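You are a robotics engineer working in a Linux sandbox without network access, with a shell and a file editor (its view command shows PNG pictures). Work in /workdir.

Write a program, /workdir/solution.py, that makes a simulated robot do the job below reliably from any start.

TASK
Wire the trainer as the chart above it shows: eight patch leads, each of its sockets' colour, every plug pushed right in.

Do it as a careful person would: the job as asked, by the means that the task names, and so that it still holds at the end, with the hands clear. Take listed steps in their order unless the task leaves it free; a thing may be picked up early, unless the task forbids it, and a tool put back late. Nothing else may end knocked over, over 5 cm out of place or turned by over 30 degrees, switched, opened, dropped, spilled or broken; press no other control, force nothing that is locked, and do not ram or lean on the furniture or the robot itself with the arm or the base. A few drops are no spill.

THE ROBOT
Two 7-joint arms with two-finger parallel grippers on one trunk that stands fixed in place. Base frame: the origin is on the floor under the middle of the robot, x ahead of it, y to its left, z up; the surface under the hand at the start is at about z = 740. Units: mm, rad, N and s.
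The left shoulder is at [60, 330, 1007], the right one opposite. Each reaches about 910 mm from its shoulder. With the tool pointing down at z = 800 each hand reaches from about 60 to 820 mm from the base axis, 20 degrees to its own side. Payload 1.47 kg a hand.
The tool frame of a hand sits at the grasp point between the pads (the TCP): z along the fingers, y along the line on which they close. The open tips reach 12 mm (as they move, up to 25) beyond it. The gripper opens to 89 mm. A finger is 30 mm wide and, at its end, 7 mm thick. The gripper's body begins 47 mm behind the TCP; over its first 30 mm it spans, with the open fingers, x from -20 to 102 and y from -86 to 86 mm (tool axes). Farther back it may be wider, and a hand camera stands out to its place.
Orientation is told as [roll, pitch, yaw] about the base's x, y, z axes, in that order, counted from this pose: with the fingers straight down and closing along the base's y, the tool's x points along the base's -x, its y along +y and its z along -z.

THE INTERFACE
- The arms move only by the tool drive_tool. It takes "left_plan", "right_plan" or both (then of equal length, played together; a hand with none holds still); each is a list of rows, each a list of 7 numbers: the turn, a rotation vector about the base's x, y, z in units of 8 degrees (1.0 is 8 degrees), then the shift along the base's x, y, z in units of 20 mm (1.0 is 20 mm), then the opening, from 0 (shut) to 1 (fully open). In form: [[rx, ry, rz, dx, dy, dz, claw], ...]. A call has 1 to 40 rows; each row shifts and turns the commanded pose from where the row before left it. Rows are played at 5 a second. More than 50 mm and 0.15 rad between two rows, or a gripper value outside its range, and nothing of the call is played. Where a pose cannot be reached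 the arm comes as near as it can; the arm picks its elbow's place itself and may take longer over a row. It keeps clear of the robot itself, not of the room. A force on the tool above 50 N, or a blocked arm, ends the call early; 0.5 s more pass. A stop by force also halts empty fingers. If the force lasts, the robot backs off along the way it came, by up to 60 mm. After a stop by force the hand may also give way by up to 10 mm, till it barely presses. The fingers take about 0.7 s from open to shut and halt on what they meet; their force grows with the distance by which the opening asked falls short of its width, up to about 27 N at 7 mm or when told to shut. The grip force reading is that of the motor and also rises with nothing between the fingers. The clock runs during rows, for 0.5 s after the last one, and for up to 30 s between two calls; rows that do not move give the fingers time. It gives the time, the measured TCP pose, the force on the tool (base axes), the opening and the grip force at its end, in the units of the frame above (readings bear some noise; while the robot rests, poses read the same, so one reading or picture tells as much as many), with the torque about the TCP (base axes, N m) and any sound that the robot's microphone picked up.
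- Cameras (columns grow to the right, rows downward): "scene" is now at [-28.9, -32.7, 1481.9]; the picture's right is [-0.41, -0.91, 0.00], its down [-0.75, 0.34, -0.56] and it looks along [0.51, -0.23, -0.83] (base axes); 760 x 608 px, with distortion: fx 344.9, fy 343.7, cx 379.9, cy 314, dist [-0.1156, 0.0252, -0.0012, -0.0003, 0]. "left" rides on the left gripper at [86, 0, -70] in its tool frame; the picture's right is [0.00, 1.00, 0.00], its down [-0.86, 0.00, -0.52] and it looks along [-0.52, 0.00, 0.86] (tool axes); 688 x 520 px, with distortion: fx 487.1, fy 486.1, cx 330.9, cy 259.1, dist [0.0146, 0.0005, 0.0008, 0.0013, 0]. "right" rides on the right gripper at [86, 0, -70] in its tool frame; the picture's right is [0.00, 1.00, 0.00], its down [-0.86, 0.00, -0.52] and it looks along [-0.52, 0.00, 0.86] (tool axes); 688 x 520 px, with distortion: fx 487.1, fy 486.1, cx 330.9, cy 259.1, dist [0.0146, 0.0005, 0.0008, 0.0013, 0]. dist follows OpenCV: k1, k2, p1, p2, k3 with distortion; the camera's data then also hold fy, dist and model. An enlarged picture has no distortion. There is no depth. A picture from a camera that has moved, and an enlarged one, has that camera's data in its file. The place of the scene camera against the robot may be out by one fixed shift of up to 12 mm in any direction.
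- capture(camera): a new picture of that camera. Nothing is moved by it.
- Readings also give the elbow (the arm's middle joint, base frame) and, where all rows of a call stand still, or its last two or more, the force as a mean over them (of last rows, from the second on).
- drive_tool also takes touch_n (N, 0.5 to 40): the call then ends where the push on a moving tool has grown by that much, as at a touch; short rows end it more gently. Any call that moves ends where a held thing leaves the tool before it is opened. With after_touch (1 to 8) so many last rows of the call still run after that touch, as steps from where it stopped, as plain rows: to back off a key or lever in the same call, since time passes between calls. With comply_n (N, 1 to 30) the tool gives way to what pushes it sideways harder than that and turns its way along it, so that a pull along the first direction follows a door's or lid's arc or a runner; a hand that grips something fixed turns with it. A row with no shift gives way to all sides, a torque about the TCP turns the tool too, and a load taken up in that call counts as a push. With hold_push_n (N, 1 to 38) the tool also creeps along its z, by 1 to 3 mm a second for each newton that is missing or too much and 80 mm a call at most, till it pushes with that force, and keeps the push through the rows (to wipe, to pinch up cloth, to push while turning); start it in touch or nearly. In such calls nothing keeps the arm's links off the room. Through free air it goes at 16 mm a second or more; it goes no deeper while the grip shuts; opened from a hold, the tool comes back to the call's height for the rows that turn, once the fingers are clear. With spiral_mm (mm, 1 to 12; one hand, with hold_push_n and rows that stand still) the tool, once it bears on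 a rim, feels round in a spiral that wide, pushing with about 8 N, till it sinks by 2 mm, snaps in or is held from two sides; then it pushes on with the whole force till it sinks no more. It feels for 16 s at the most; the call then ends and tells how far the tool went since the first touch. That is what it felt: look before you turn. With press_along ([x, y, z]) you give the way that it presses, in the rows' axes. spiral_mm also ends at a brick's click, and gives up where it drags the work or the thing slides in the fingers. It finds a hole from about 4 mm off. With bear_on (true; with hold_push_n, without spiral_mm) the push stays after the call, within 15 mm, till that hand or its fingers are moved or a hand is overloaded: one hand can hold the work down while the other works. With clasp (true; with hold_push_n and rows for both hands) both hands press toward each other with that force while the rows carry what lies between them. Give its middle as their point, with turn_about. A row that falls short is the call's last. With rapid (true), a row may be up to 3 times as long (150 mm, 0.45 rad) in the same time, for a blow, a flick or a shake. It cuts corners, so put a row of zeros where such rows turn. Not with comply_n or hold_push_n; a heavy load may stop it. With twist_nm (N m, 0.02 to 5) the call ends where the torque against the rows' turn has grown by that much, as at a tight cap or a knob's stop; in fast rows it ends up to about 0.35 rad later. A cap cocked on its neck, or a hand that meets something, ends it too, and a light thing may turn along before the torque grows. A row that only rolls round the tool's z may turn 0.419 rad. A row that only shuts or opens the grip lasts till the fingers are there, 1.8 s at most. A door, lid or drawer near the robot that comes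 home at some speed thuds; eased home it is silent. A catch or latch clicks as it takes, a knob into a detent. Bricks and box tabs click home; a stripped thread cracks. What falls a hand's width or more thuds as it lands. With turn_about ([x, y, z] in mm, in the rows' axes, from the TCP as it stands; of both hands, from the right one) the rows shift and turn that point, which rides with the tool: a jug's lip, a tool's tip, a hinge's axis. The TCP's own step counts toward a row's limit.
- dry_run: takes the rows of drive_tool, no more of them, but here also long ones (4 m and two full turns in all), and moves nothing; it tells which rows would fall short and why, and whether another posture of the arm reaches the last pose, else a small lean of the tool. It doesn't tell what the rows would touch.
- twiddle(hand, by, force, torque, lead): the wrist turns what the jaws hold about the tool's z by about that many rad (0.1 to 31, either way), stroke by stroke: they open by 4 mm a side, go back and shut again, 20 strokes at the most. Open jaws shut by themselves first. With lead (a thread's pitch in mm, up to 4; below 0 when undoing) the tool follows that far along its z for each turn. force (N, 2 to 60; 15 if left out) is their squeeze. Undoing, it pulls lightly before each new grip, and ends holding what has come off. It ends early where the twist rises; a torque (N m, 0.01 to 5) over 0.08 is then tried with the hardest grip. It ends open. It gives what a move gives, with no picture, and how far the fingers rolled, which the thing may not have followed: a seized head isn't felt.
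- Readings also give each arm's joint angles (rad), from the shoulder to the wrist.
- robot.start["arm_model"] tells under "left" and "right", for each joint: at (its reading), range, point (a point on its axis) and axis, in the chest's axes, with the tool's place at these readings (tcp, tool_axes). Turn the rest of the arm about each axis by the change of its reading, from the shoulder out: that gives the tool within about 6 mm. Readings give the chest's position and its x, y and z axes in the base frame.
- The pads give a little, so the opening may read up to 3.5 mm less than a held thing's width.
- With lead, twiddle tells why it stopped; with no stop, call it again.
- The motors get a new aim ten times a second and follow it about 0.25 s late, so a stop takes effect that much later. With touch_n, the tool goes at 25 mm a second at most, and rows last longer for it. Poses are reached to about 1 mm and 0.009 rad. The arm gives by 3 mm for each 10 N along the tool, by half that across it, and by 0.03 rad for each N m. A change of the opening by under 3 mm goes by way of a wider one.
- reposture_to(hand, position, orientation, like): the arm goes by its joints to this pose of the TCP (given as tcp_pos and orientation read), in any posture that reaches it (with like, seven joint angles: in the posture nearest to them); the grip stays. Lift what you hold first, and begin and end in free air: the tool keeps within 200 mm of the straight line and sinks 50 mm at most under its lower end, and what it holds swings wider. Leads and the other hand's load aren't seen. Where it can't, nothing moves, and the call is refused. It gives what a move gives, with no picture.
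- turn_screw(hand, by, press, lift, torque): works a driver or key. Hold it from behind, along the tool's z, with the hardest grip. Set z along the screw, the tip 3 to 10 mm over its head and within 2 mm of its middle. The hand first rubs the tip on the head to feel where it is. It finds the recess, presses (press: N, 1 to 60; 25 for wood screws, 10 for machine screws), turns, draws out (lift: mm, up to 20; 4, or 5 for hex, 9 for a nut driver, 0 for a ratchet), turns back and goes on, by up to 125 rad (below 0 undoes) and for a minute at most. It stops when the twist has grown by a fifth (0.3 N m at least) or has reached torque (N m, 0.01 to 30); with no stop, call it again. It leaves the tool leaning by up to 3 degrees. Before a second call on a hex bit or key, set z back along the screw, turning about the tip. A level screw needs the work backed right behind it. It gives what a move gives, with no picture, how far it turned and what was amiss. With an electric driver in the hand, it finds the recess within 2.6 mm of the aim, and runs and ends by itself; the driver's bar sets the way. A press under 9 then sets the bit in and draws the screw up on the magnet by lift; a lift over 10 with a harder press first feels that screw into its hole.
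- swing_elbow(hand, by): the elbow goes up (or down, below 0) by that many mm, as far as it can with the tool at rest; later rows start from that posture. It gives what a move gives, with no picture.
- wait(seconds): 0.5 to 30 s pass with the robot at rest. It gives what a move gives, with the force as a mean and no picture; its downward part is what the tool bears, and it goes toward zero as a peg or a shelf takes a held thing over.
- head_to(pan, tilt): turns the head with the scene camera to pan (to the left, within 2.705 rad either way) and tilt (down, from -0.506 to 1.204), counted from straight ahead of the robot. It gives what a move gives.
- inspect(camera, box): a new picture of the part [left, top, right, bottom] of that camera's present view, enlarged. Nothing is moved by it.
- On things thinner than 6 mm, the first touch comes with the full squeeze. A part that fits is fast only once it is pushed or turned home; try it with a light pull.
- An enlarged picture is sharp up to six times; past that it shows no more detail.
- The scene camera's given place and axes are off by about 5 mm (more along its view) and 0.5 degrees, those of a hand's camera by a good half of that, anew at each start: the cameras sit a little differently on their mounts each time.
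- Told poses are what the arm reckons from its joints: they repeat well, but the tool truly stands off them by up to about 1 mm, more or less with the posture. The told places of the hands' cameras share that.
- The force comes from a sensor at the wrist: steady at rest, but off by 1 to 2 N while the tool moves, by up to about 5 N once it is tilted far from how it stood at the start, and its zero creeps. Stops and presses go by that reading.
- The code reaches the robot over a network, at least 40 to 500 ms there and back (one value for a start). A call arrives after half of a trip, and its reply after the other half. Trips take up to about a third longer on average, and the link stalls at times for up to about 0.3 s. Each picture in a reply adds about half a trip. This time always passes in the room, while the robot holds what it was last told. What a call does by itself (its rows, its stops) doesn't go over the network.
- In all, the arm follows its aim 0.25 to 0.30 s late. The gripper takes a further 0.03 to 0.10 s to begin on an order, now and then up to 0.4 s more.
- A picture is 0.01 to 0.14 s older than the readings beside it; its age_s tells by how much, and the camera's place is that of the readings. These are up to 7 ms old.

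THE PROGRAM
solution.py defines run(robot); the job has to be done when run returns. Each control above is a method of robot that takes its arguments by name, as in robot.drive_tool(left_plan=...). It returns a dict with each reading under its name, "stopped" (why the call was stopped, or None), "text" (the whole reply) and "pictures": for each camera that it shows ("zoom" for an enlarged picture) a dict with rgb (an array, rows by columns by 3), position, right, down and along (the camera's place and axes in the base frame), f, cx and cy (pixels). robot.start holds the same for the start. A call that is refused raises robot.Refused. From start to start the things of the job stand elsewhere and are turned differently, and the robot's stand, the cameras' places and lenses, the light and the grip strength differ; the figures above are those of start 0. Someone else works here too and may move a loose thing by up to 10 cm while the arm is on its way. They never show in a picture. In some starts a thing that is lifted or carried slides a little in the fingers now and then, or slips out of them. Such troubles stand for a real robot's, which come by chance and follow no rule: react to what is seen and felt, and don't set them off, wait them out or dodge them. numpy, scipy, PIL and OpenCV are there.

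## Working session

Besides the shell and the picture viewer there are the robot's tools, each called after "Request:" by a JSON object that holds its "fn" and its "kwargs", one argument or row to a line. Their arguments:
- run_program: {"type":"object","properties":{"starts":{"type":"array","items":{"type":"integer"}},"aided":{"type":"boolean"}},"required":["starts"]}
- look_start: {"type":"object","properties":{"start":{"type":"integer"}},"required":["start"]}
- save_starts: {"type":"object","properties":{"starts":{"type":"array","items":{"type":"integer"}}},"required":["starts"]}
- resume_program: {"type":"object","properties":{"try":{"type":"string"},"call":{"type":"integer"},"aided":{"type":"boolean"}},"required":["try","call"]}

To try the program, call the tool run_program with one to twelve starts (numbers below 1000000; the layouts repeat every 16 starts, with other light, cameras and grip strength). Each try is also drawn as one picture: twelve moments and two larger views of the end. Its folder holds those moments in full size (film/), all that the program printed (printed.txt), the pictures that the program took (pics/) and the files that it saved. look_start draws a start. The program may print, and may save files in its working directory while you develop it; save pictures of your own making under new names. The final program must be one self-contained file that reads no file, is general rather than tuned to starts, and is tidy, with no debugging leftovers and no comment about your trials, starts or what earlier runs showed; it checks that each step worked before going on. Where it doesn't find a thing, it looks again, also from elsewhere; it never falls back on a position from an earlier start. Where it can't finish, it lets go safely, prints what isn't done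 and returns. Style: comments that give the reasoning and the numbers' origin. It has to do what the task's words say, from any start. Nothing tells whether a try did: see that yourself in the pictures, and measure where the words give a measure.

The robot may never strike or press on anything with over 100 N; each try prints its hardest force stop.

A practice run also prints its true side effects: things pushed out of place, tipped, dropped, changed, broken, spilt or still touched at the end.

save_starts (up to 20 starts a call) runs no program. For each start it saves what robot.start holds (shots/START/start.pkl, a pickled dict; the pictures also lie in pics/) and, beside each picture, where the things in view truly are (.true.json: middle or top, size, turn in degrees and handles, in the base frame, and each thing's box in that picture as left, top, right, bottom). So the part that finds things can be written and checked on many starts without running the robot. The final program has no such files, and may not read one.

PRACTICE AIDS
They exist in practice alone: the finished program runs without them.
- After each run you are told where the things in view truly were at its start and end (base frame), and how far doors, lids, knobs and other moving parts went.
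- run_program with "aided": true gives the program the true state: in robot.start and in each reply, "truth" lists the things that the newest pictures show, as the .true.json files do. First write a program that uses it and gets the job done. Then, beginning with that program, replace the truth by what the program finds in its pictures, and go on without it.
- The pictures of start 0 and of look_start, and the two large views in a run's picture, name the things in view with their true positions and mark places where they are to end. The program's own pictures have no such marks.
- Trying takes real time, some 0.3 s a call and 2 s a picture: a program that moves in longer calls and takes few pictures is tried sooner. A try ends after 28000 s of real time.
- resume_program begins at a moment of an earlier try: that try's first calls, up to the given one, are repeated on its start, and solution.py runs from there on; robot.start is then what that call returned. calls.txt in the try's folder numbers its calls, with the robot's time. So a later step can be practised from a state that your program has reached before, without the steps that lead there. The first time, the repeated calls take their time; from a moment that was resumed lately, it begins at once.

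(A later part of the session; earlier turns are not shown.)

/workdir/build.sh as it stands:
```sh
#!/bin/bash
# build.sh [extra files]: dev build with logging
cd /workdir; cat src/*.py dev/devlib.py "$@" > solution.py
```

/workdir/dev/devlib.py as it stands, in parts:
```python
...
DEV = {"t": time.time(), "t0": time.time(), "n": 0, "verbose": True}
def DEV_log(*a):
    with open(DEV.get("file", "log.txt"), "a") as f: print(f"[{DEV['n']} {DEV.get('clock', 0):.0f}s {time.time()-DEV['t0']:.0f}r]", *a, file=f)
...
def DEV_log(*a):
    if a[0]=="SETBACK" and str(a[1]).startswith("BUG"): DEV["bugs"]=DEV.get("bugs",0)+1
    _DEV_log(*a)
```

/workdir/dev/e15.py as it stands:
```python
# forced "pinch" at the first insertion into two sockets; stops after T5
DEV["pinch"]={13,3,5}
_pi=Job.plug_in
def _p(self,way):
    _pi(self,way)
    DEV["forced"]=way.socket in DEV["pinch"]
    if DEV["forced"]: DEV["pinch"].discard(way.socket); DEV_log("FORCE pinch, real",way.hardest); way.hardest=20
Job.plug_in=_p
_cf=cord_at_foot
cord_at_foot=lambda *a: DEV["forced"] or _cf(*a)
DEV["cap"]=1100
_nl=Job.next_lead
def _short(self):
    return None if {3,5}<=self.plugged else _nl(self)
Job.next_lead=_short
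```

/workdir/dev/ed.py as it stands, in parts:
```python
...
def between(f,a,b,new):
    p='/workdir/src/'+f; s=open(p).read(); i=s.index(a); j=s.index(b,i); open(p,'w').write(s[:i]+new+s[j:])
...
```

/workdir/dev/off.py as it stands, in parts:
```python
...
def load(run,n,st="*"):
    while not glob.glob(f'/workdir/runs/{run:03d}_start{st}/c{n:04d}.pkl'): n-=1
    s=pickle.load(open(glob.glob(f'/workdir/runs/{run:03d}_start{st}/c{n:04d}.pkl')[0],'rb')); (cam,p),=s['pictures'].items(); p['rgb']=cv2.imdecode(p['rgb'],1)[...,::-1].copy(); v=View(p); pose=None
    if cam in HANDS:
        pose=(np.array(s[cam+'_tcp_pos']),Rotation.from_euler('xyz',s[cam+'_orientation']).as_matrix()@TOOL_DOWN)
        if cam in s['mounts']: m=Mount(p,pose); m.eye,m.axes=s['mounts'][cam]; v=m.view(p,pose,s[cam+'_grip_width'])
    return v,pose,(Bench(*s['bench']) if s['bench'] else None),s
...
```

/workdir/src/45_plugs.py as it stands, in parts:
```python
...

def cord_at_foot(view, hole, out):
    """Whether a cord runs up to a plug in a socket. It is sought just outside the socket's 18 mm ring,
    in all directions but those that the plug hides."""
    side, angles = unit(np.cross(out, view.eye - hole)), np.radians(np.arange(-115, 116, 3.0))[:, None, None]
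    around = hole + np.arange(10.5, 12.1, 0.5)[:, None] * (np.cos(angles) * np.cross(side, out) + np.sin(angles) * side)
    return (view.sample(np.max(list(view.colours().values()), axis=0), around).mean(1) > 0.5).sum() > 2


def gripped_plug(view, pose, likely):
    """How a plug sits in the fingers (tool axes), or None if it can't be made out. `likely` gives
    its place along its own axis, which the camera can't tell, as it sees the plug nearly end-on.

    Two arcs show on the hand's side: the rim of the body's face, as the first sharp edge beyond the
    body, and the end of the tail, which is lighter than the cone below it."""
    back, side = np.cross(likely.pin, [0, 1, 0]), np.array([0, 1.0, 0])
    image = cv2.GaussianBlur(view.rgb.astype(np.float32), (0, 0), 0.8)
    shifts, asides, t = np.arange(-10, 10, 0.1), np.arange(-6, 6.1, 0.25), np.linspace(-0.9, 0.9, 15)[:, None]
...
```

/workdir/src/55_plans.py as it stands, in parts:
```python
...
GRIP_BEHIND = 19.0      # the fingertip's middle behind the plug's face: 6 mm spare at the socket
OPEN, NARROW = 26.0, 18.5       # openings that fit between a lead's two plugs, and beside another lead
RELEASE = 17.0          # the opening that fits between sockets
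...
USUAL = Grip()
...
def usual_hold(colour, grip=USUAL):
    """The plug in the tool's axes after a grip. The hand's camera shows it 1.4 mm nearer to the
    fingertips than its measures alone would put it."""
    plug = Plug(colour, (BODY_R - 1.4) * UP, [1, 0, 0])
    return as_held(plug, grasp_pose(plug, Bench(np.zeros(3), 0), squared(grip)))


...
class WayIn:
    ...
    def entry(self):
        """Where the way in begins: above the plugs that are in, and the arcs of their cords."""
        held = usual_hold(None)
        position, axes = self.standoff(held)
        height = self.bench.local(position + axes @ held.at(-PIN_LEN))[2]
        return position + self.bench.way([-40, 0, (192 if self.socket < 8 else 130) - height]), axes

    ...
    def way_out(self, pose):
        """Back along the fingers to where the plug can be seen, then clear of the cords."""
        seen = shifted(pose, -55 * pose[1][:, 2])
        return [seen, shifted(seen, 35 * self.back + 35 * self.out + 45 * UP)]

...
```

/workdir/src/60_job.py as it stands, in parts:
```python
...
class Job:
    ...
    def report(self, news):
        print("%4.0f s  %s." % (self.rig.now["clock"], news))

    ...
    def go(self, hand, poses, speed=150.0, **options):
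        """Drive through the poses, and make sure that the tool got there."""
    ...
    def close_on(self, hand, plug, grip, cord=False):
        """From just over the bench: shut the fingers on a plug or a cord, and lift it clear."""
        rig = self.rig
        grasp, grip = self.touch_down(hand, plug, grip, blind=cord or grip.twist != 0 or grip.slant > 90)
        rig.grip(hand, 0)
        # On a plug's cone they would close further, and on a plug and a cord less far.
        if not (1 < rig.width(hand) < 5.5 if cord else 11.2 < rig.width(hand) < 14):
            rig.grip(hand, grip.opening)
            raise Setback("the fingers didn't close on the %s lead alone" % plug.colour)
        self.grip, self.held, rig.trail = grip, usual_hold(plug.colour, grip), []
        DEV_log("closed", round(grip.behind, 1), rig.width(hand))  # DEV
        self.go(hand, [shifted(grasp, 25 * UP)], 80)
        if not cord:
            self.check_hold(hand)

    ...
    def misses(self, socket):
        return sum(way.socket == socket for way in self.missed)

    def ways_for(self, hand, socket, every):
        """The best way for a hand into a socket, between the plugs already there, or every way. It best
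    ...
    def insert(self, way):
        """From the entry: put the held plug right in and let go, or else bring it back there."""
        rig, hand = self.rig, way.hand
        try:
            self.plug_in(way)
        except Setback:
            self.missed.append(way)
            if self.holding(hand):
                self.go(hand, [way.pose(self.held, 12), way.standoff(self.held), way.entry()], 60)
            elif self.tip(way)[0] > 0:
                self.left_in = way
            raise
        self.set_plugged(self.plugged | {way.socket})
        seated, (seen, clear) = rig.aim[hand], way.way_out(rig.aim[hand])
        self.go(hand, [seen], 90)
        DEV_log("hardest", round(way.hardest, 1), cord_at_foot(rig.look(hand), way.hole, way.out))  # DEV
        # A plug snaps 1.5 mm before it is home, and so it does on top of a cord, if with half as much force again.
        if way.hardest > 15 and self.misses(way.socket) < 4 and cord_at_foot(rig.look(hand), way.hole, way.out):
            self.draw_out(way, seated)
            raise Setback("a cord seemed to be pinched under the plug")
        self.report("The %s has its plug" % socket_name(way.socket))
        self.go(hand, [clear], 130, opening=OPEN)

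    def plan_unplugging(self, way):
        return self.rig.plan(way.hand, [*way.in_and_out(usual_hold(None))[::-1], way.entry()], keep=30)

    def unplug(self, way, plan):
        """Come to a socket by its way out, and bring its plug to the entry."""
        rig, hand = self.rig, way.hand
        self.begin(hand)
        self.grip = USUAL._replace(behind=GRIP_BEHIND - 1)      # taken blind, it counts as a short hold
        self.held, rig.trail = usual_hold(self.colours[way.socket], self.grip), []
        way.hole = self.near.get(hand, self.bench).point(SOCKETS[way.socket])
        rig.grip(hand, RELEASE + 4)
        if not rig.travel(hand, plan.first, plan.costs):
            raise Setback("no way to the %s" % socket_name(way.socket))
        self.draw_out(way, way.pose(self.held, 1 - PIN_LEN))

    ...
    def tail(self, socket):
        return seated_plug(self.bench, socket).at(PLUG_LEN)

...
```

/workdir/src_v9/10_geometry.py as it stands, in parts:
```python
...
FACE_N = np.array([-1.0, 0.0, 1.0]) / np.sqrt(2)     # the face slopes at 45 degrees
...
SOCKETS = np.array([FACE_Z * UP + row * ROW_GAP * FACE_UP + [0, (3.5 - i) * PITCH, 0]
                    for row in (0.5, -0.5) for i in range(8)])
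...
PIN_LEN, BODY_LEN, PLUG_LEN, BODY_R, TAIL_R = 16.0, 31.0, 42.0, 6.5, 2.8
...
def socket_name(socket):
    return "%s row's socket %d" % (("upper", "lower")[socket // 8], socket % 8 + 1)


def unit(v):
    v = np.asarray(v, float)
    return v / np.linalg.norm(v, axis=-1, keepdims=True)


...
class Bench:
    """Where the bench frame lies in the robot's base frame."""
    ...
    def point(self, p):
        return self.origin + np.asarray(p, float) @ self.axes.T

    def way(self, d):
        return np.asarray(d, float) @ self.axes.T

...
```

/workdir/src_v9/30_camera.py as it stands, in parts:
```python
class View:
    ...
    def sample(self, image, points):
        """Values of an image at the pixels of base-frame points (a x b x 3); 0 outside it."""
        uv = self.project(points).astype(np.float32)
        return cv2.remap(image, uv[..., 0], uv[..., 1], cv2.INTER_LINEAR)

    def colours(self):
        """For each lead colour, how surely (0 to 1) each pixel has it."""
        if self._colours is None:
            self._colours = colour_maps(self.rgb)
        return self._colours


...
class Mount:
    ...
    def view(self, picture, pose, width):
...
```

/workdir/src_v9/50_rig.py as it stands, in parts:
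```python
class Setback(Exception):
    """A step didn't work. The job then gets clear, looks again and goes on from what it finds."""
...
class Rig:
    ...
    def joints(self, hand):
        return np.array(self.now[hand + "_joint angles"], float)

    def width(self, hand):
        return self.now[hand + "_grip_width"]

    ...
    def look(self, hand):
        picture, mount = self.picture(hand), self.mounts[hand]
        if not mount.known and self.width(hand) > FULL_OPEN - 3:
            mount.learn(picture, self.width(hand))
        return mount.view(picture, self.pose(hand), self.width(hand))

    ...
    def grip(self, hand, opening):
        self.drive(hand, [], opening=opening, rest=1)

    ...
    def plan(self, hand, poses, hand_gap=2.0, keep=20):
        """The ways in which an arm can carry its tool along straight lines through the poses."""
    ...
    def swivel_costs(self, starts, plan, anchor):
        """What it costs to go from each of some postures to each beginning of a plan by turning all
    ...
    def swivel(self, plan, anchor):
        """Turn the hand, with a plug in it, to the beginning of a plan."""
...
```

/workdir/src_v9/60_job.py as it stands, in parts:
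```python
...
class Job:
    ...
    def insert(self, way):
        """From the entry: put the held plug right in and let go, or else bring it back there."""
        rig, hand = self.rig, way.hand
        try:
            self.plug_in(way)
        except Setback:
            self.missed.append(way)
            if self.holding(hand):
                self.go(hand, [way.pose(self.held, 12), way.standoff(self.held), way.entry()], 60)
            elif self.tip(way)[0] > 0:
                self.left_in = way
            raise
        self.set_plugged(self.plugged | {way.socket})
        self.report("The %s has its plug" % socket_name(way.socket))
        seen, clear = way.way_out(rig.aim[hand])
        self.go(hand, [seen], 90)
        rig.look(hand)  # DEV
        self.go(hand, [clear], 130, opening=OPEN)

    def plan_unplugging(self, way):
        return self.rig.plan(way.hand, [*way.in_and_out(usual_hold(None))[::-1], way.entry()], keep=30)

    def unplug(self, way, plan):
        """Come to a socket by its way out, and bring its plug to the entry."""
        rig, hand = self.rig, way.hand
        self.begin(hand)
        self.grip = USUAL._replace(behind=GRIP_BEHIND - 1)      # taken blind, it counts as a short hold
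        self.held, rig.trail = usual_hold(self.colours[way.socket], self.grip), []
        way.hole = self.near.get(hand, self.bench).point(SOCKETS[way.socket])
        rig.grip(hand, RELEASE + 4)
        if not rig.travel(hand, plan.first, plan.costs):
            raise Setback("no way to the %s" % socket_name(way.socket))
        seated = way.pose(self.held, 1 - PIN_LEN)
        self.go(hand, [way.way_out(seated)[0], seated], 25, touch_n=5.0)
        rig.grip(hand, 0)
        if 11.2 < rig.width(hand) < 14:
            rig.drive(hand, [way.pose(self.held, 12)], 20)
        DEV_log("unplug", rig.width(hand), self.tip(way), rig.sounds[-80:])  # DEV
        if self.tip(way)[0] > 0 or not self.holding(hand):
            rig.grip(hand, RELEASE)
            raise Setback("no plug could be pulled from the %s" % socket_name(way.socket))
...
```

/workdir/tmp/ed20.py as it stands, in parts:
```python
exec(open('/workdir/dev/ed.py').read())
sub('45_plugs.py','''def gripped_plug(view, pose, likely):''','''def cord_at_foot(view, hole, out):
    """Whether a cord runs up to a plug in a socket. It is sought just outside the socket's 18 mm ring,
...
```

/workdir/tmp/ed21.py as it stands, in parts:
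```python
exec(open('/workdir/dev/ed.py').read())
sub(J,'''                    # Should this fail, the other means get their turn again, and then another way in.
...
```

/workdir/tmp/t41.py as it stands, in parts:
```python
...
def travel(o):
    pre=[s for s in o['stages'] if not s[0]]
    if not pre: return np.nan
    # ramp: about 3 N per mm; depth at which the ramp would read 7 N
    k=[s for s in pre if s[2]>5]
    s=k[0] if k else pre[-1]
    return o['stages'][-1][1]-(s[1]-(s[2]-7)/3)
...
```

View /workdir/tmp/a.png

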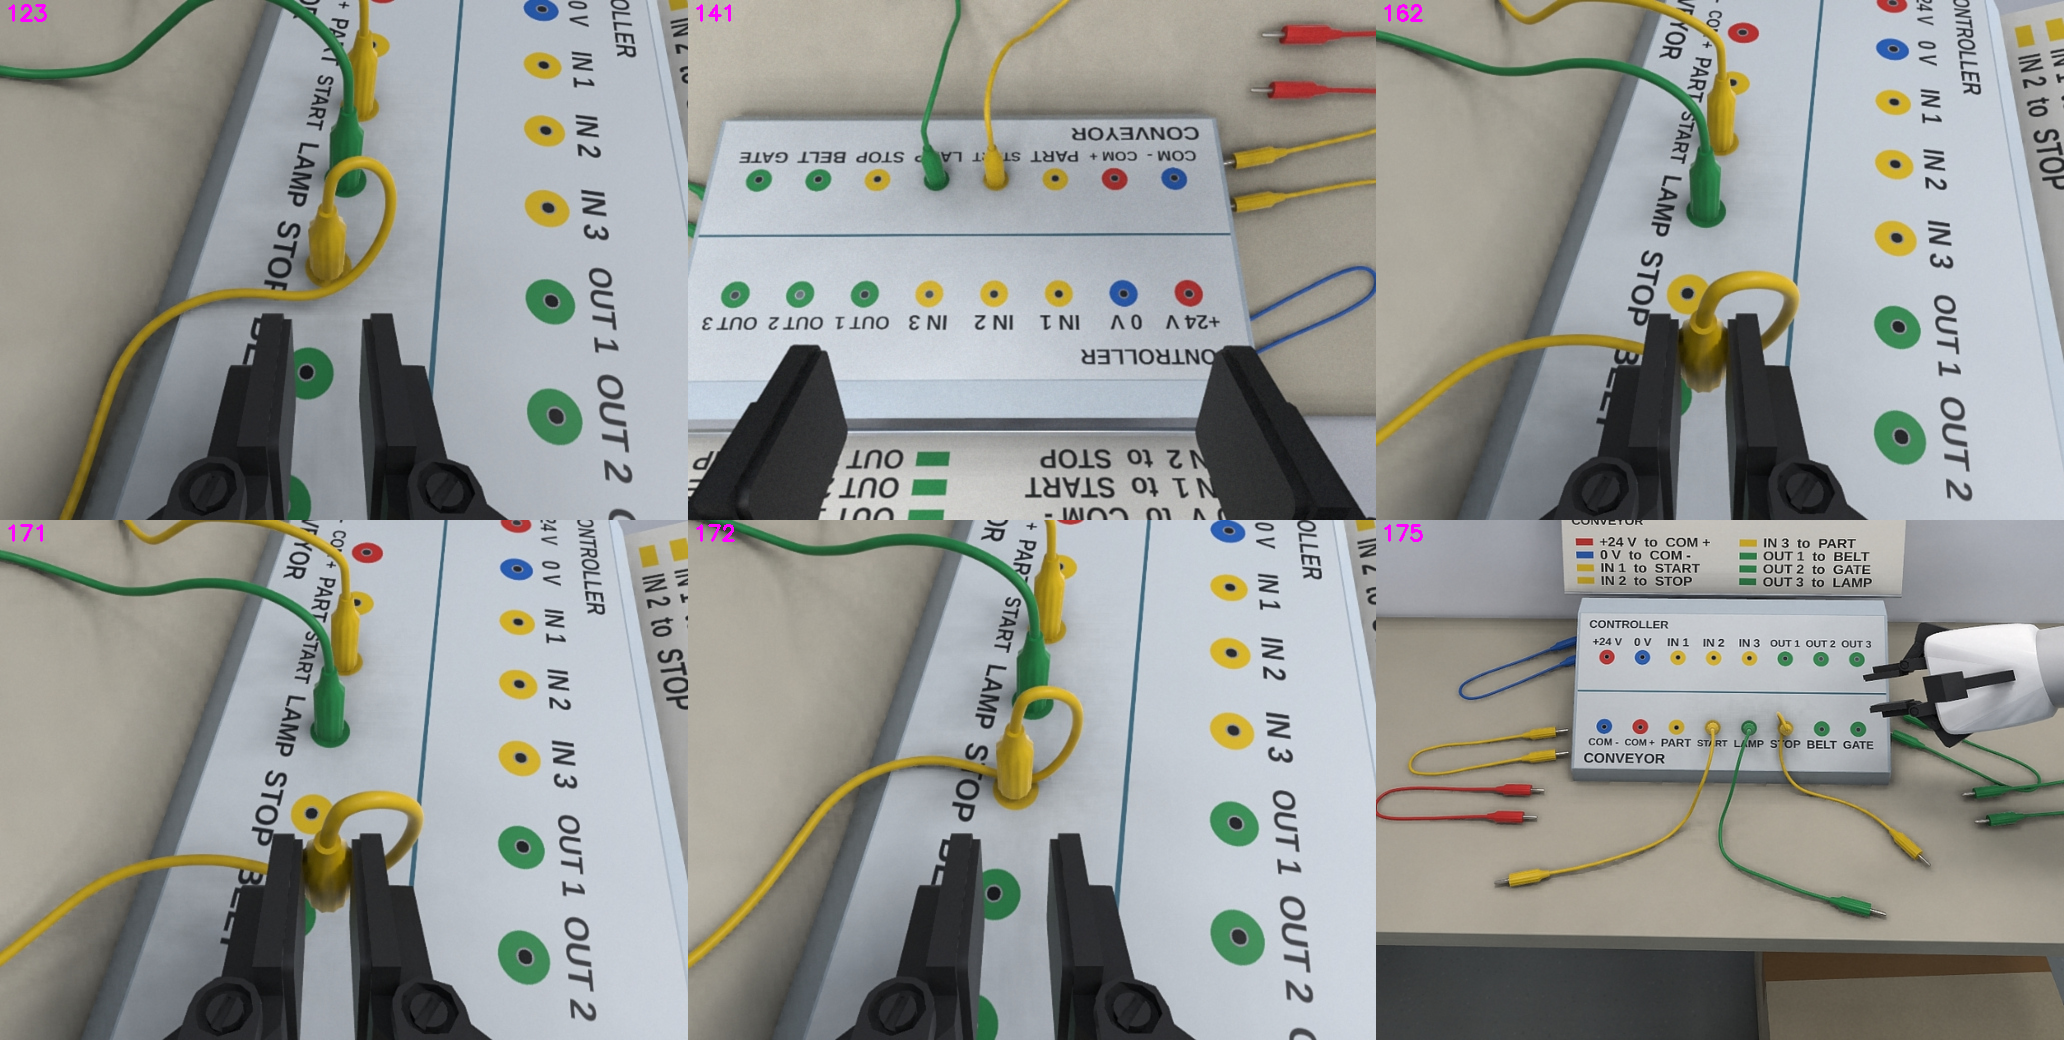

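```bash
cd /workdir; cat > tmp/ed22.py <<'E'
exec(open('/workdir/dev/ed.py').read())
between('45_plugs.py','def cord_at_foot','def gripped_plug','''def cord_at_foot(view, hole, out):
    """Whether a cord runs up to a plug in a socket. It is sought on a U just outside the socket's 18 mm ring,
    which is open toward the side that the plug hides."""
    side, steps = unit(np.cross(out, view.eye - hole)), np.radians(np.arange(-141, 142, 3.0))[:, None, None]
    bend = np.clip(steps, -np.pi / 2, np.pi / 2)
    around = (np.cos(bend) - np.abs(steps - bend)) * np.cross(side, out) + np.sin(bend) * side
    chance = view.sample(np.max(list(view.colours().values()), axis=0), hole + np.arange(10.5, 12.1, 0.5)[:, None] * around)
    return (chance.mean(1) > 0.5).sum() > 2


''')
between(J,'''        seated, (seen, clear) = rig.aim[hand]''','    def plan_unplugging','''        seen, clear = way.way_out(rig.aim[hand])
        self.go(hand, [seen], 90)
        DEV_log("hardest", round(way.hardest, 1), cord_at_foot(rig.look(hand), way.hole, way.out))  # DEV
        # A plug snaps 1.5 mm before it is home. So it does on top of a cord too, if with half as much force again.
        if way.hardest > 15 and self.misses(way.socket) < 6 and cord_at_foot(rig.look(hand), way.hole, way.out):
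            self.report("A cord seems to be pinched under the plug")
            self.draw_out(way)
            return self.insert(self.turn_aside(way))
        self.report("The %s has its plug" % socket_name(way.socket))
        self.go(hand, [clear], 130, opening=OPEN)

    def turn_aside(self, way):
        """From an entry, swivel to a way into that socket that hasn't been tried, and return it. As the plug
        turns about its axis, a coil in its cord moves to another side."""
        rig, root, options = self.rig, self.tail(way.socket), []
        for other in self.ways_for(way.hand, way.socket, True):
            if all(abs(other.azimuth - tried.azimuth) > 22 for tried in self.missed if tried.socket == way.socket):
                options.append((other.cost + rig.swivel_costs(rig.joints(way.hand)[None], other.plan, root).min(), other))
        cost, other = min(options, key=lambda o: o[0], default=(np.inf, None))
        DEV_log("turn aside", [(round(c, 1), o.azimuth) for c, o in options])  # DEV
        if cost > 12:
            raise Setback("there is no other way into the %s" % socket_name(way.socket))
        rig.swivel(other.plan, root)
        return other

''')
between(J,'''        self.grip = USUAL._replace(behind=GRIP_BEHIND - 1)      # taken blind''','''        rig.grip(hand, 0)
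        if 11.2 < rig.width(hand) < 14:''','''        way.hole, rig.trail = self.near.get(hand, self.bench).point(SOCKETS[way.socket]), []
        rig.grip(hand, RELEASE + 4)
        if not rig.travel(hand, plan.first, plan.costs):
            raise Setback("no way to the %s" % socket_name(way.socket))
        self.draw_out(way)

    def draw_out(self, way):
        """From the way out: take the plug that is in the socket, and bring it to the entry."""
        rig, hand = self.rig, way.hand
        self.missed.append(way)
        self.grip = USUAL._replace(behind=GRIP_BEHIND - 1)      # taken blind, it counts as a short hold
        self.held = usual_hold(self.colours[way.socket], self.grip)
        seated = way.pose(self.held, 1 - PIN_LEN)
        self.go(hand, [way.way_out(seated)[0], seated], 25, touch_n=5.0, opening=RELEASE + 4)
''')
E
python tmp/ed22.py; cd tmp; cat > t49.py <<'E'
exec(open('/workdir/dev/off.py').read())
out=pickle.load(open('/workdir/tmp/seen.pkl','rb'))
n=0
for o in out:
    hard=max([s[2] for s in o['stages'] if not s[0]]+[[s[2] for s in o['stages'] if s[0]][0]])
    if hard>14:
      n+=1
      v,pose,b,s=load(o['run'],o['n'],o['st']); b=Bench(*o['bench']); 
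      if cord_at_foot(v,b.point(SOCKETS[o['socket']]),b.way(FACE_N)): print(o['run'],o['st'],o['socket'],round(hard,1))
print(n)
v,pose,b,s=load(25,172,108); print(cord_at_foot(v,b.point(SOCKETS[13])+[-0.04,2.23,0.47],b.way(FACE_N)))
E
python t49.py; sed -i 's/DEV\["pinch"\]={13,3,5}/DEV["pinch"]=[13,13,3]/; s/DEV\["pinch"\].discard/DEV["pinch"].remove/; s/None if {3,5}<=self.plugged/None if 3 in self.plugged/; s/=1100/=800/' ../dev/e15.py; python mock.py 12 ../dev/e15.py; grep -E "BUG|Error|FORCE|SETBACK|turn aside" mock.log
```

```text
18 36 6 18.0
18 36 9 16.9
19 3 12 27.9
20 50 7 17.2
21 63 1 21.6
68
True
   0 s  The lower row's socket 4 has its plug.
   0 s  The lower row's socket 5 has its plug.
   0 s  A cord seems to be pinched under the plug.
   0 s  The plug is drawn from the lower row's socket 6 again.
   0 s  A cord seems to be pinched under the plug.
   0 s  The plug is drawn from the lower row's socket 6 again.
   0 s  The lower row's socket 6 has its plug.
   0 s  A cord seems to be pinched under the plug.
   0 s  The plug is drawn from the upper row's socket 4 again.
   0 s  The upper row's socket 4 has its plug.
   0 s  Not done: no plug in the upper row's socket 1, upper row's socket 2, upper row's socket 3, upper row's socket 5, upper row's socket 6, upper row's socket 7, upper row's socket 8, lower row's socket 1, lower row's socket 2, lower row's socket 3, lower row's socket 7, lower row's socket 8.
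[78 0s 32r] FORCE pinch, real 0.0
[83 0s 33r] turn aside [(np.float64(1.3), -55), (np.float64(1.7), -47), (np.float64(2.5), -40), (np.float64(2.5), -33), (np.float64(3.0), -25), (np.float64(5.5), -15)]
[96 0s 33r] FORCE pinch, real 0.0
[101 0s 34r] turn aside [(np.float64(2.8), -25), (np.float64(5.2), -15)]
[136 0s 35r] FORCE pinch, real 0.0
[141 0s 36r] turn aside [(np.float64(1.8), 70), (np.float64(2.3), 80), (np.float64(2.9), 90)]
```

```bash
cd /workdir; ./build.sh dev/e15.py
```

```text
(no output)
```

Request:
{"fn": "run_program", "kwargs": {
  "starts": [108,111,104],
  "aided": true
}}

```text
start 108: the program ran to its end; ended at 481 s after 247 calls; force stops 0; side effects: none; picture: runs/026_start108/film.png
truly, at the start (base frame, mm): red patch lead middle [555.0, 348.0, 743.0]; red plug middle [535.0, 249.0, 746.0], turned -1.0 degrees; red plug middle [573.0, 249.0, 746.0], turned -1.0 degrees; blue patch lead middle [769.0, 314.0, 743.0]; blue plug middle [805.0, 220.0, 746.0], turned 32.0 degrees; blue plug middle [837.0, 239.0, 746.0], turned 32.0 degrees; yellow patch lead middle [464.0, 285.0, 743.0]; yellow plug middle [434.0, 188.0, 746.0], turned -6.0 degrees; yellow plug middle [472.0, 184.0, 746.0], turned -6.0 degrees; yellow patch lead middle [572.0, -266.0, 745.0]; yellow plug middle [542.0, -170.0, 746.0], turned 3.0 degrees; yellow plug middle [580.0, -168.0, 746.0], turned 3.0 degrees; yellow patch lead middle [625.0, 332.0, 743.0]; yellow plug middle [625.0, 230.0, 746.0], turned 11.0 degrees; yellow plug middle [662.0, 237.0, 746.0], turned 11.0 degrees; green patch lead middle [576.0, -379.0, 743.0]
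truly, at the end (base frame, mm): red patch lead middle [555.0, 348.0, 743.0]; red plug middle [535.0, 249.0, 746.0], turned -1.0 degrees; red plug middle [573.0, 249.0, 746.0], turned -1.0 degrees; blue patch lead middle [769.0, 314.0, 743.0]; blue plug middle [805.0, 220.0, 746.0], turned 32.0 degrees; blue plug middle [837.0, 239.0, 746.0], turned 32.0 degrees; yellow patch lead middle [519.0, 87.0, 775.0]; yellow plug middle [456.0, 227.0, 746.0], turned 14.0 degrees; yellow plug middle [618.0, 31.0, 807.0], turned 99.0 degrees; yellow patch lead middle [604.0, -10.0, 852.0]; yellow plug middle [618.0, -53.0, 808.0], turned 176.0 degrees; yellow plug middle [678.0, 31.0, 868.0], turned 123.0 degrees; yellow patch lead middle [625.0, 332.0, 743.0]; yellow plug middle [625.0, 230.0, 746.0], turned 11.0 degrees; yellow plug middle [662.0, 237.0, 746.0], turned 11.0 degrees; green patch lead middle [576.0, -379.0, 743.0]
  92 s  The lower row's socket 4 has its plug.
 182 s  The lower row's socket 5 has its plug.
 268 s  A cord seems to be pinched under the plug.
 275 s  The plug is drawn from the lower row's socket 6 again.
 301 s  A cord seems to be pinched under the plug.
 308 s  The plug is drawn from the lower row's socket 6 again.
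 333 s  The lower row's socket 6 has its plug.
 423 s  A cord seems to be pinched under the plug.
 430 s  The plug is drawn from the upper row's socket 4 again.
 456 s  The upper row's socket 4 has its plug.
 480 s  Not done: no plug in the upper row's socket 1, upper row's socket 2, upper row's socket 3, upper row's socket 5, upper row's socket 6, upper row's socket 7, upper row's socket 8, lower row's socket 1, lower row's socket 2, lower row's socket 3, lower row's socket 7, lower row's socket 8.

start 111: the program ran to its end; ended at 582 s after 322 calls; force stops 0; side effects: none; picture: runs/026_start111/film.png
truly, at the start (base frame, mm): red patch lead middle [556.0, 409.0, 743.0]; red plug middle [494.0, 328.0, 746.0], turned -27.0 degrees; red plug middle [528.0, 311.0, 746.0], turned -27.0 degrees; blue plug middle [780.0, 436.0, 746.0], turned -29.0 degrees; blue plug middle [813.0, 418.0, 746.0], turned -30.0 degrees; yellow patch lead middle [501.0, 512.0, 743.0]; yellow plug middle [443.0, 429.0, 746.0], turned -24.0 degrees; yellow plug middle [477.0, 413.0, 746.0], turned -24.0 degrees; yellow patch lead middle [625.0, -190.0, 743.0]; yellow plug middle [606.0, -90.0, 746.0], turned 0.0 degrees; yellow plug middle [644.0, -90.0, 746.0], turned 0.0 degrees; yellow patch lead middle [714.0, 486.0, 743.0]; yellow plug middle [690.0, 388.0, 746.0], turned -3.0 degrees; yellow plug middle [728.0, 386.0, 746.0], turned -3.0 degrees; green patch lead middle [546.0, -224.0, 743.0]; green plug middle [529.0, -124.0, 746.0], turned -2.0 degrees
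truly, at the end (base frame, mm): red patch lead middle [556.0, 409.0, 743.0]; red plug middle [494.0, 328.0, 746.0], turned -27.0 degrees; red plug middle [528.0, 311.0, 746.0], turned -27.0 degrees; blue patch lead middle [845.0, 514.0, 743.0]; blue plug middle [780.0, 436.0, 746.0], turned -29.0 degrees; blue plug middle [813.0, 418.0, 746.0], turned -30.0 degrees; yellow patch lead middle [518.0, 237.0, 774.0]; yellow plug middle [447.0, 376.0, 746.0], turned 18.0 degrees; yellow plug middle [618.0, 181.0, 807.0], turned 99.0 degrees; yellow patch lead middle [589.0, 164.0, 853.0]; yellow plug middle [618.0, 97.0, 807.0], turned -83.0 degrees; yellow plug middle [678.0, 181.0, 867.0], turned 128.0 degrees; yellow patch lead middle [714.0, 486.0, 743.0]; yellow plug middle [690.0, 388.0, 746.0], turned -3.0 degrees; yellow plug middle [728.0, 386.0, 746.0], turned -3.0 degrees; green patch lead middle [546.0, -224.0, 743.0]
  88 s  The lower row's socket 4 has its plug.
 168 s  The lower row's socket 5 has its plug.
 251 s  A cord seems to be pinched under the plug.
 257 s  The plug is drawn from the lower row's socket 6 again.
 283 s  A cord seems to be pinched under the plug.
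 290 s  The plug is drawn from the lower row's socket 6 again.
 368 s  Setback: the plug didn't snap into the lower row's socket 6.
 482 s  The lower row's socket 6 has its plug.
 535 s  A cord seems to be pinched under the plug.
 542 s  The plug is drawn from the upper row's socket 4 again.
 568 s  The upper row's socket 4 has its plug.
 582 s  Not done: no plug in the upper row's socket 1, upper row's socket 2, upper row's socket 3, upper row's socket 5, upper row's socket 6, upper row's socket 7, upper row's socket 8, lower row's socket 1, lower row's socket 2, lower row's socket 3, lower row's socket 7, lower row's socket 8.

start 104: the program ran to its end; ended at 574 s after 295 calls; force stops 0; side effects: none; picture: runs/026_start104/film.png
truly, at the start (base frame, mm): red patch lead middle [402.0, 340.0, 743.0]; red plug middle [402.0, 238.0, 746.0], turned 10.0 degrees; red plug middle [439.0, 245.0, 746.0], turned 10.0 degrees; blue patch lead middle [602.0, 492.0, 743.0]; blue plug middle [639.0, 397.0, 746.0], turned 32.0 degrees; blue plug middle [671.0, 418.0, 746.0], turned 32.0 degrees; yellow patch lead middle [495.0, 366.0, 743.0]; yellow plug middle [490.0, 265.0, 746.0], turned 8.0 degrees; yellow plug middle [528.0, 270.0, 746.0], turned 8.0 degrees; yellow patch lead middle [570.0, -254.0, 743.0]; yellow plug middle [557.0, -154.0, 746.0], turned -4.0 degrees; yellow plug middle [595.0, -156.0, 746.0], turned -4.0 degrees; yellow patch lead middle [533.0, 454.0, 743.0]; yellow plug middle [536.0, 353.0, 746.0], turned 13.0 degrees; yellow plug middle [573.0, 361.0, 746.0], turned 13.0 degrees; green patch lead middle [492.0, -252.0, 743.0]
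truly, at the end (base frame, mm): red patch lead middle [402.0, 340.0, 743.0]; red plug middle [402.0, 238.0, 746.0], turned 10.0 degrees; red plug middle [439.0, 245.0, 746.0], turned 10.0 degrees; blue patch lead middle [602.0, 492.0, 743.0]; blue plug middle [639.0, 397.0, 746.0], turned 32.0 degrees; blue plug middle [671.0, 418.0, 746.0], turned 32.0 degrees; yellow patch lead middle [459.0, 125.0, 796.0]; yellow plug middle [568.0, 131.0, 807.0], turned 98.0 degrees; yellow plug middle [425.0, 16.0, 746.0], turned -17.0 degrees; yellow patch lead middle [542.0, 115.0, 860.0]; yellow plug middle [568.0, 47.0, 808.0], turned 37.0 degrees; yellow plug middle [628.0, 131.0, 867.0], turned 48.0 degrees; yellow patch lead middle [533.0, 454.0, 743.0]; yellow plug middle [536.0, 353.0, 746.0], turned 13.0 degrees; yellow plug middle [573.0, 361.0, 746.0], turned 13.0 degrees; green patch lead middle [492.0, -252.0, 743.0]
  89 s  The lower row's socket 4 has its plug.
 174 s  The lower row's socket 5 has its plug.
 257 s  A cord seems to be pinched under the plug.
 265 s  The plug is drawn from the lower row's socket 6 again.
 292 s  A cord seems to be pinched under the plug.
 299 s  The plug is drawn from the lower row's socket 6 again.
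 301 s  Setback: there is no other way into the lower row's socket 6.
 426 s  The lower row's socket 6 has its plug.
 498 s  A cord seems to be pinched under the plug.
 505 s  The plug is drawn from the upper row's socket 4 again.
 551 s  The upper row's socket 4 has its plug.
 573 s  Not done: no plug in the upper row's socket 1, upper row's socket 2, upper row's socket 3, upper row's socket 5, upper row's socket 6, upper row's socket 7, upper row's socket 8, lower row's socket 1, lower row's socket 2, lower row's socket 3, lower row's socket 7, lower row's socket 8.
```

```bash
cd /workdir; for s in 108 111 104; do echo == $s; grep -E "FORCE|hardest|SETBACK|=== lead|unplug|turn aside|gauged|probe|\] lay " runs/026_start$s/log.txt | sed 's/np.float64//g' | cut -c1-170 | awk '/=== lead 3 13/{f=1} f' | head -50; done
cat > tmp/t51.py <<'E'
exec(open('/workdir/dev/off.py').read())
import re
rows=[]
for st in sys.argv[2:]:
    ns=[int(m[1]) for m in re.finditer(r'\[(\d+) \S+ \S+\] hardest',open(f'/workdir/runs/{int(sys.argv[1]):03d}_start{st}/log.txt').read())][2:8]; ims=[]
    for n in ns:
        v,pose,b,s=load(int(sys.argv[1]),n,st); im=v.rgb[80:400,170:500,::-1].copy(); cv2.putText(im,f"{st}:{n}",(5,20),0,0.7,(255,0,255),2); ims.append(im)
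    while len(ims)<6: ims.append(ims[0]*0)
    rows.append(np.hstack(ims))
cv2.imwrite('/workdir/tmp/a.png',np.vstack(rows))
E
python tmp/t51.py 26 108 111 104
```

```text
== 108
[94 192s 248r] === lead 3 13 None
[98 200s 258r] lay [-114.57 -169.59    6.5 ] 4.1 [-165.  -265.     6.5] [-0. -1.  0.] heading [0. 1. 0.]
[115 254s 326r] probe (0, 0) from [-8.48  0.19 -0.66] to [ 8.17 -1.6  -1.38] F [-2.41 -1.92 -2.25]
[123 267s 348r] FORCE pinch, real 10.816669709339337
[125 268s 351r] hardest 20 True
[129 275s 362r] unplug 11.9 [-11.54  -0.18   0.23] heard: heard: heard: snapheard: pop
[130 278s 367r] turn aside [((1.3), -55), ((1.7), -47), ((2.1), -40), ((2.5), -33), ((3.0), -25), ((5.2), -15)]
[135 286s 383r] probe (6, 0) from [-14.98   6.17  -0.15] to [-0.27  5.74 -0.11] F [-0.35 -1.51 -0.59]
[135 286s 383r] gauged -0.2 17.8
[140 293s 396r] probe (0, 0) from [-8.49 -0.33 -0.47] to [ 8.45 -1.7   0.29] F [-3.68 -1.96 -0.19]
[147 300s 410r] FORCE pinch, real 13.151358000648418
[149 301s 413r] hardest 20 True
[153 308s 422r] unplug 11.9 [-11.08  -0.43  -0.14] heard: heard: heard: heard: popheard: snapheard: pop
[154 310s 428r] turn aside [((2.8), -25), ((4.9), -15)]
[159 319s 443r] probe (6, 0) from [-15.19   6.16   0.38] to [-0.13  5.83  0.91] F [-0.64 -0.57  0.39]
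[159 319s 443r] gauged -0.4 17.6
[164 326s 457r] probe (0, 0) from [-8.36  0.25  0.62] to [ 8.87 -1.39  0.33] F [-2.69 -1.49  0.52]
[171 333s 470r] hardest 8.6 True
[178 351s 485r] === lead 3 13 13
[205 414s 575r] probe (0, 0) from [-9.51 -0.33 -0.1 ] to [ 7.97 -0.47  1.44] F [-1.84 -1.76  2.8 ]
[212 422s 588r] FORCE pinch, real 9.19353832166882
[214 423s 590r] hardest 20 True
[218 430s 601r] unplug 12.2 [-10.42  -1.05  -0.79] heard: snapheard: pop
[219 433s 607r] turn aside [((1.8), -70), ((2.3), -80), ((4.2), -90)]
[224 441s 627r] probe (6, 0) from [-14.61   6.28  -0.22] to [-0.07  4.84  0.2 ] F [-0.57 -1.37 -0.56]
[224 441s 627r] gauged -0.4 17.6
[229 448s 643r] probe (0, 0) from [-7.98 -0.23 -0.54] to [ 8.47 -0.77  0.96] F [-3.47 -1.62  0.81]
[237 456s 657r] hardest 11.7 False
== 111
[89 177s 240r] === lead 3 13 None
[93 186s 251r] lay [ -51.32 -242.25    6.5 ] 5.2 [-180.  -265.     6.5] [ 0. -1.  0.] heading [-0.  1.  0.]
[110 240s 315r] probe (0, 0) from [-8.58  0.12 -0.26] to [ 8.16 -0.31  0.26] F [-3.89  2.42  0.51]
[119 249s 332r] FORCE pinch, real 11.598684460507707
[121 251s 335r] hardest 20 True
[125 257s 345r] unplug 12.0 [-11.33  -0.97   0.18] heard: heard: heard: snapheard: pop
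[126 260s 350r] turn aside [((1.3), -55), ((1.8), -47), ((2.2), -40), ((3.1), -33), ((8.5), -25)]
[131 268s 366r] probe (6, 0) from [-14.76   6.59  -0.13] to [-0.24  5.84  0.12] F [-0.85  0.24  0.17]
[131 268s 366r] gauged -0.3 17.7
[136 275s 380r] probe (0, 0) from [-9.15 -0.06  0.1 ] to [ 8.96  0.76 -0.07] F [-3.47  1.92 -0.4 ]
[143 282s 394r] FORCE pinch, real 14.214886426930956
[145 283s 397r] hardest 20 True
[149 290s 406r] unplug 12.0 [-11.88   0.71  -0.65] heard: heard: heard: heard: popheard: snapheard: pop
[150 292s 411r] turn aside [((8.3), -25)]
[155 300s 426r] probe (6, 0) from [-15.09   6.87   0.24] to [0.1  5.98 0.07] F [-0.85 -0.21  0.12]
[155 300s 426r] gauged -0.6 17.4
[160 307s 440r] probe (0, 0) from [-9.12  0.23 -0.12] to [ 8.47 -0.01  0.39] F [-3.75 -0.74  0.43]
[217 368s 538r] SETBACK the plug didn't snap into the lower row's socket 6
[230 409s 600r] === lead 3 13 None
[234 414s 608r] lay [-207.74  106.58    6.5 ] 5.0 [-210.  -205.     6.5] [ 0. -1.  0.] heading [0.71 0.71 0.  ]
[252 474s 713r] probe (0, 0) from [-9.07  0.19  0.39] to [ 8.61 -0.59  0.3 ] F [-3.46  0.53  1.27]
[260 482s 726r] hardest 11.0 False
[262 484s 729r] === lead 3 13 13
[283 528s 799r] probe (0, 0) from [-8.98  0.42 -0.41] to [ 8.71 -0.24 -1.22] F [-2.83 -1.53 -0.26]
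[288 533s 806r] FORCE pinch, real 8.415173101520127
[290 535s 809r] hardest 20 True
[294 542s 818r] unplug 12.0 [-10.44  -0.65   0.09] heard: heard: snapheard: pop
[295 545s 824r] turn aside [((1.8), 70), ((3.1), 80), ((4.2), 90), ((inf), -80)]
[300 554s 838r] probe (6, 0) from [-15.08   6.47   0.07] to [ 0.19  6.52 -0.67] F [-0.35 -0.22  0.9 ]
[300 554s 838r] gauged -0.7 17.3
[305 561s 851r] probe (0, 0) from [-7.74  0.53 -0.46] to [ 8.78 -0.62 -0.57] F [-3.82 -1.32  0.72]
[312 568s 862r] hardest 9.3 False
== 104
[90 185s 242r] === lead 3 13 None
[94 192s 251r] lay [ -51.92 -254.94    6.5 ] 8.6 [-175.87 -263.57    6.5 ] [-0.26 -0.97  0.  ] heading [-0.  1.  0.]
[114 248s 318r] probe (0, 0) from [-9.23 -0.45 -0.4 ] to [ 6.32  0.21 -0.23] F [-0.07  0.55 -0.31]
[121 256s 328r] FORCE pinch, real 11.669588120989939
[123 257s 330r] hardest 20 True
[127 265s 338r] unplug 12.0 [-12.37  -0.05   0.11] heard: heard: heard: snapheard: pop
[128 267s 343r] turn aside [((4.6), -55), ((inf), -47), ((inf), -40), ((inf), -33), ((inf), -25), ((inf), -15)]
[133 276s 358r] probe (6, 0) from [-14.89   5.47  -0.57] to [-1.85  5.6  -0.01] F [-0.85 -0.    0.  ]
[133 276s 358r] gauged 1.3 19.3
[138 284s 370r] probe (0, 0) from [-8.68  0.57  0.01] to [ 8.78 -0.58  0.1 ] F [-3.04 -0.62  0.52]
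[144 290s 379r] FORCE pinch, real 11.101567383774455
[146 292s 381r] hardest 20 True
[150 299s 390r] unplug 12.0 [-10.66   0.52  -1.15] heard: heard: heard: heard: popheard: snapheard: pop
[151 301s 394r] turn aside [((inf), -25), ((inf), -15)]
[151 301s 394r] SETBACK there is no other way into the lower row's socket 6
[166 342s 449r] === lead 3 13 None
[170 348s 462r] lay [-218.29   91.52    6.5 ] 11.9 [-160.87 -233.57    6.5 ] [-0.26 -0.97  0.  ] heading [0.71 0.71 0.  ]
[189 415s 547r] probe (0, 0) from [-9.2   0.37  0.57] to [7.39 0.76 0.13] F [-0.57  0.2  -0.03]
[199 426s 565r] hardest 12.7 False
[201 428s 568r] === lead 3 13 13
[231 488s 681r] probe (0, 0) from [-9.44  0.21 -0.41] to [ 7.8  -0.61  1.04] F [-3.75 -0.89  0.96]
[238 497s 695r] FORCE pinch, real 10.393109586181708
[240 498s 698r] hardest 20 True
[244 505s 708r] unplug 12.4 [-11.31  -0.89  -0.47] heard: heard: snapheard: pop
[245 508s 713r] turn aside [((1.8), -70), ((7.1), -80), ((15.0), -90)]
[250 517s 735r] probe (6, 0) from [-14.36   7.71   0.25] to [-0.43  5.41  0.77] F [-0.35  0.4   0.23]
[250 517s 735r] gauged -0.1 17.9
[255 524s 753r] probe (0, 0) from [-8.46  0.73  0.08] to [7.84 0.33 2.11] F [-2.55  1.29  2.09]
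[280 551s 799r] hardest 17.1 False
```

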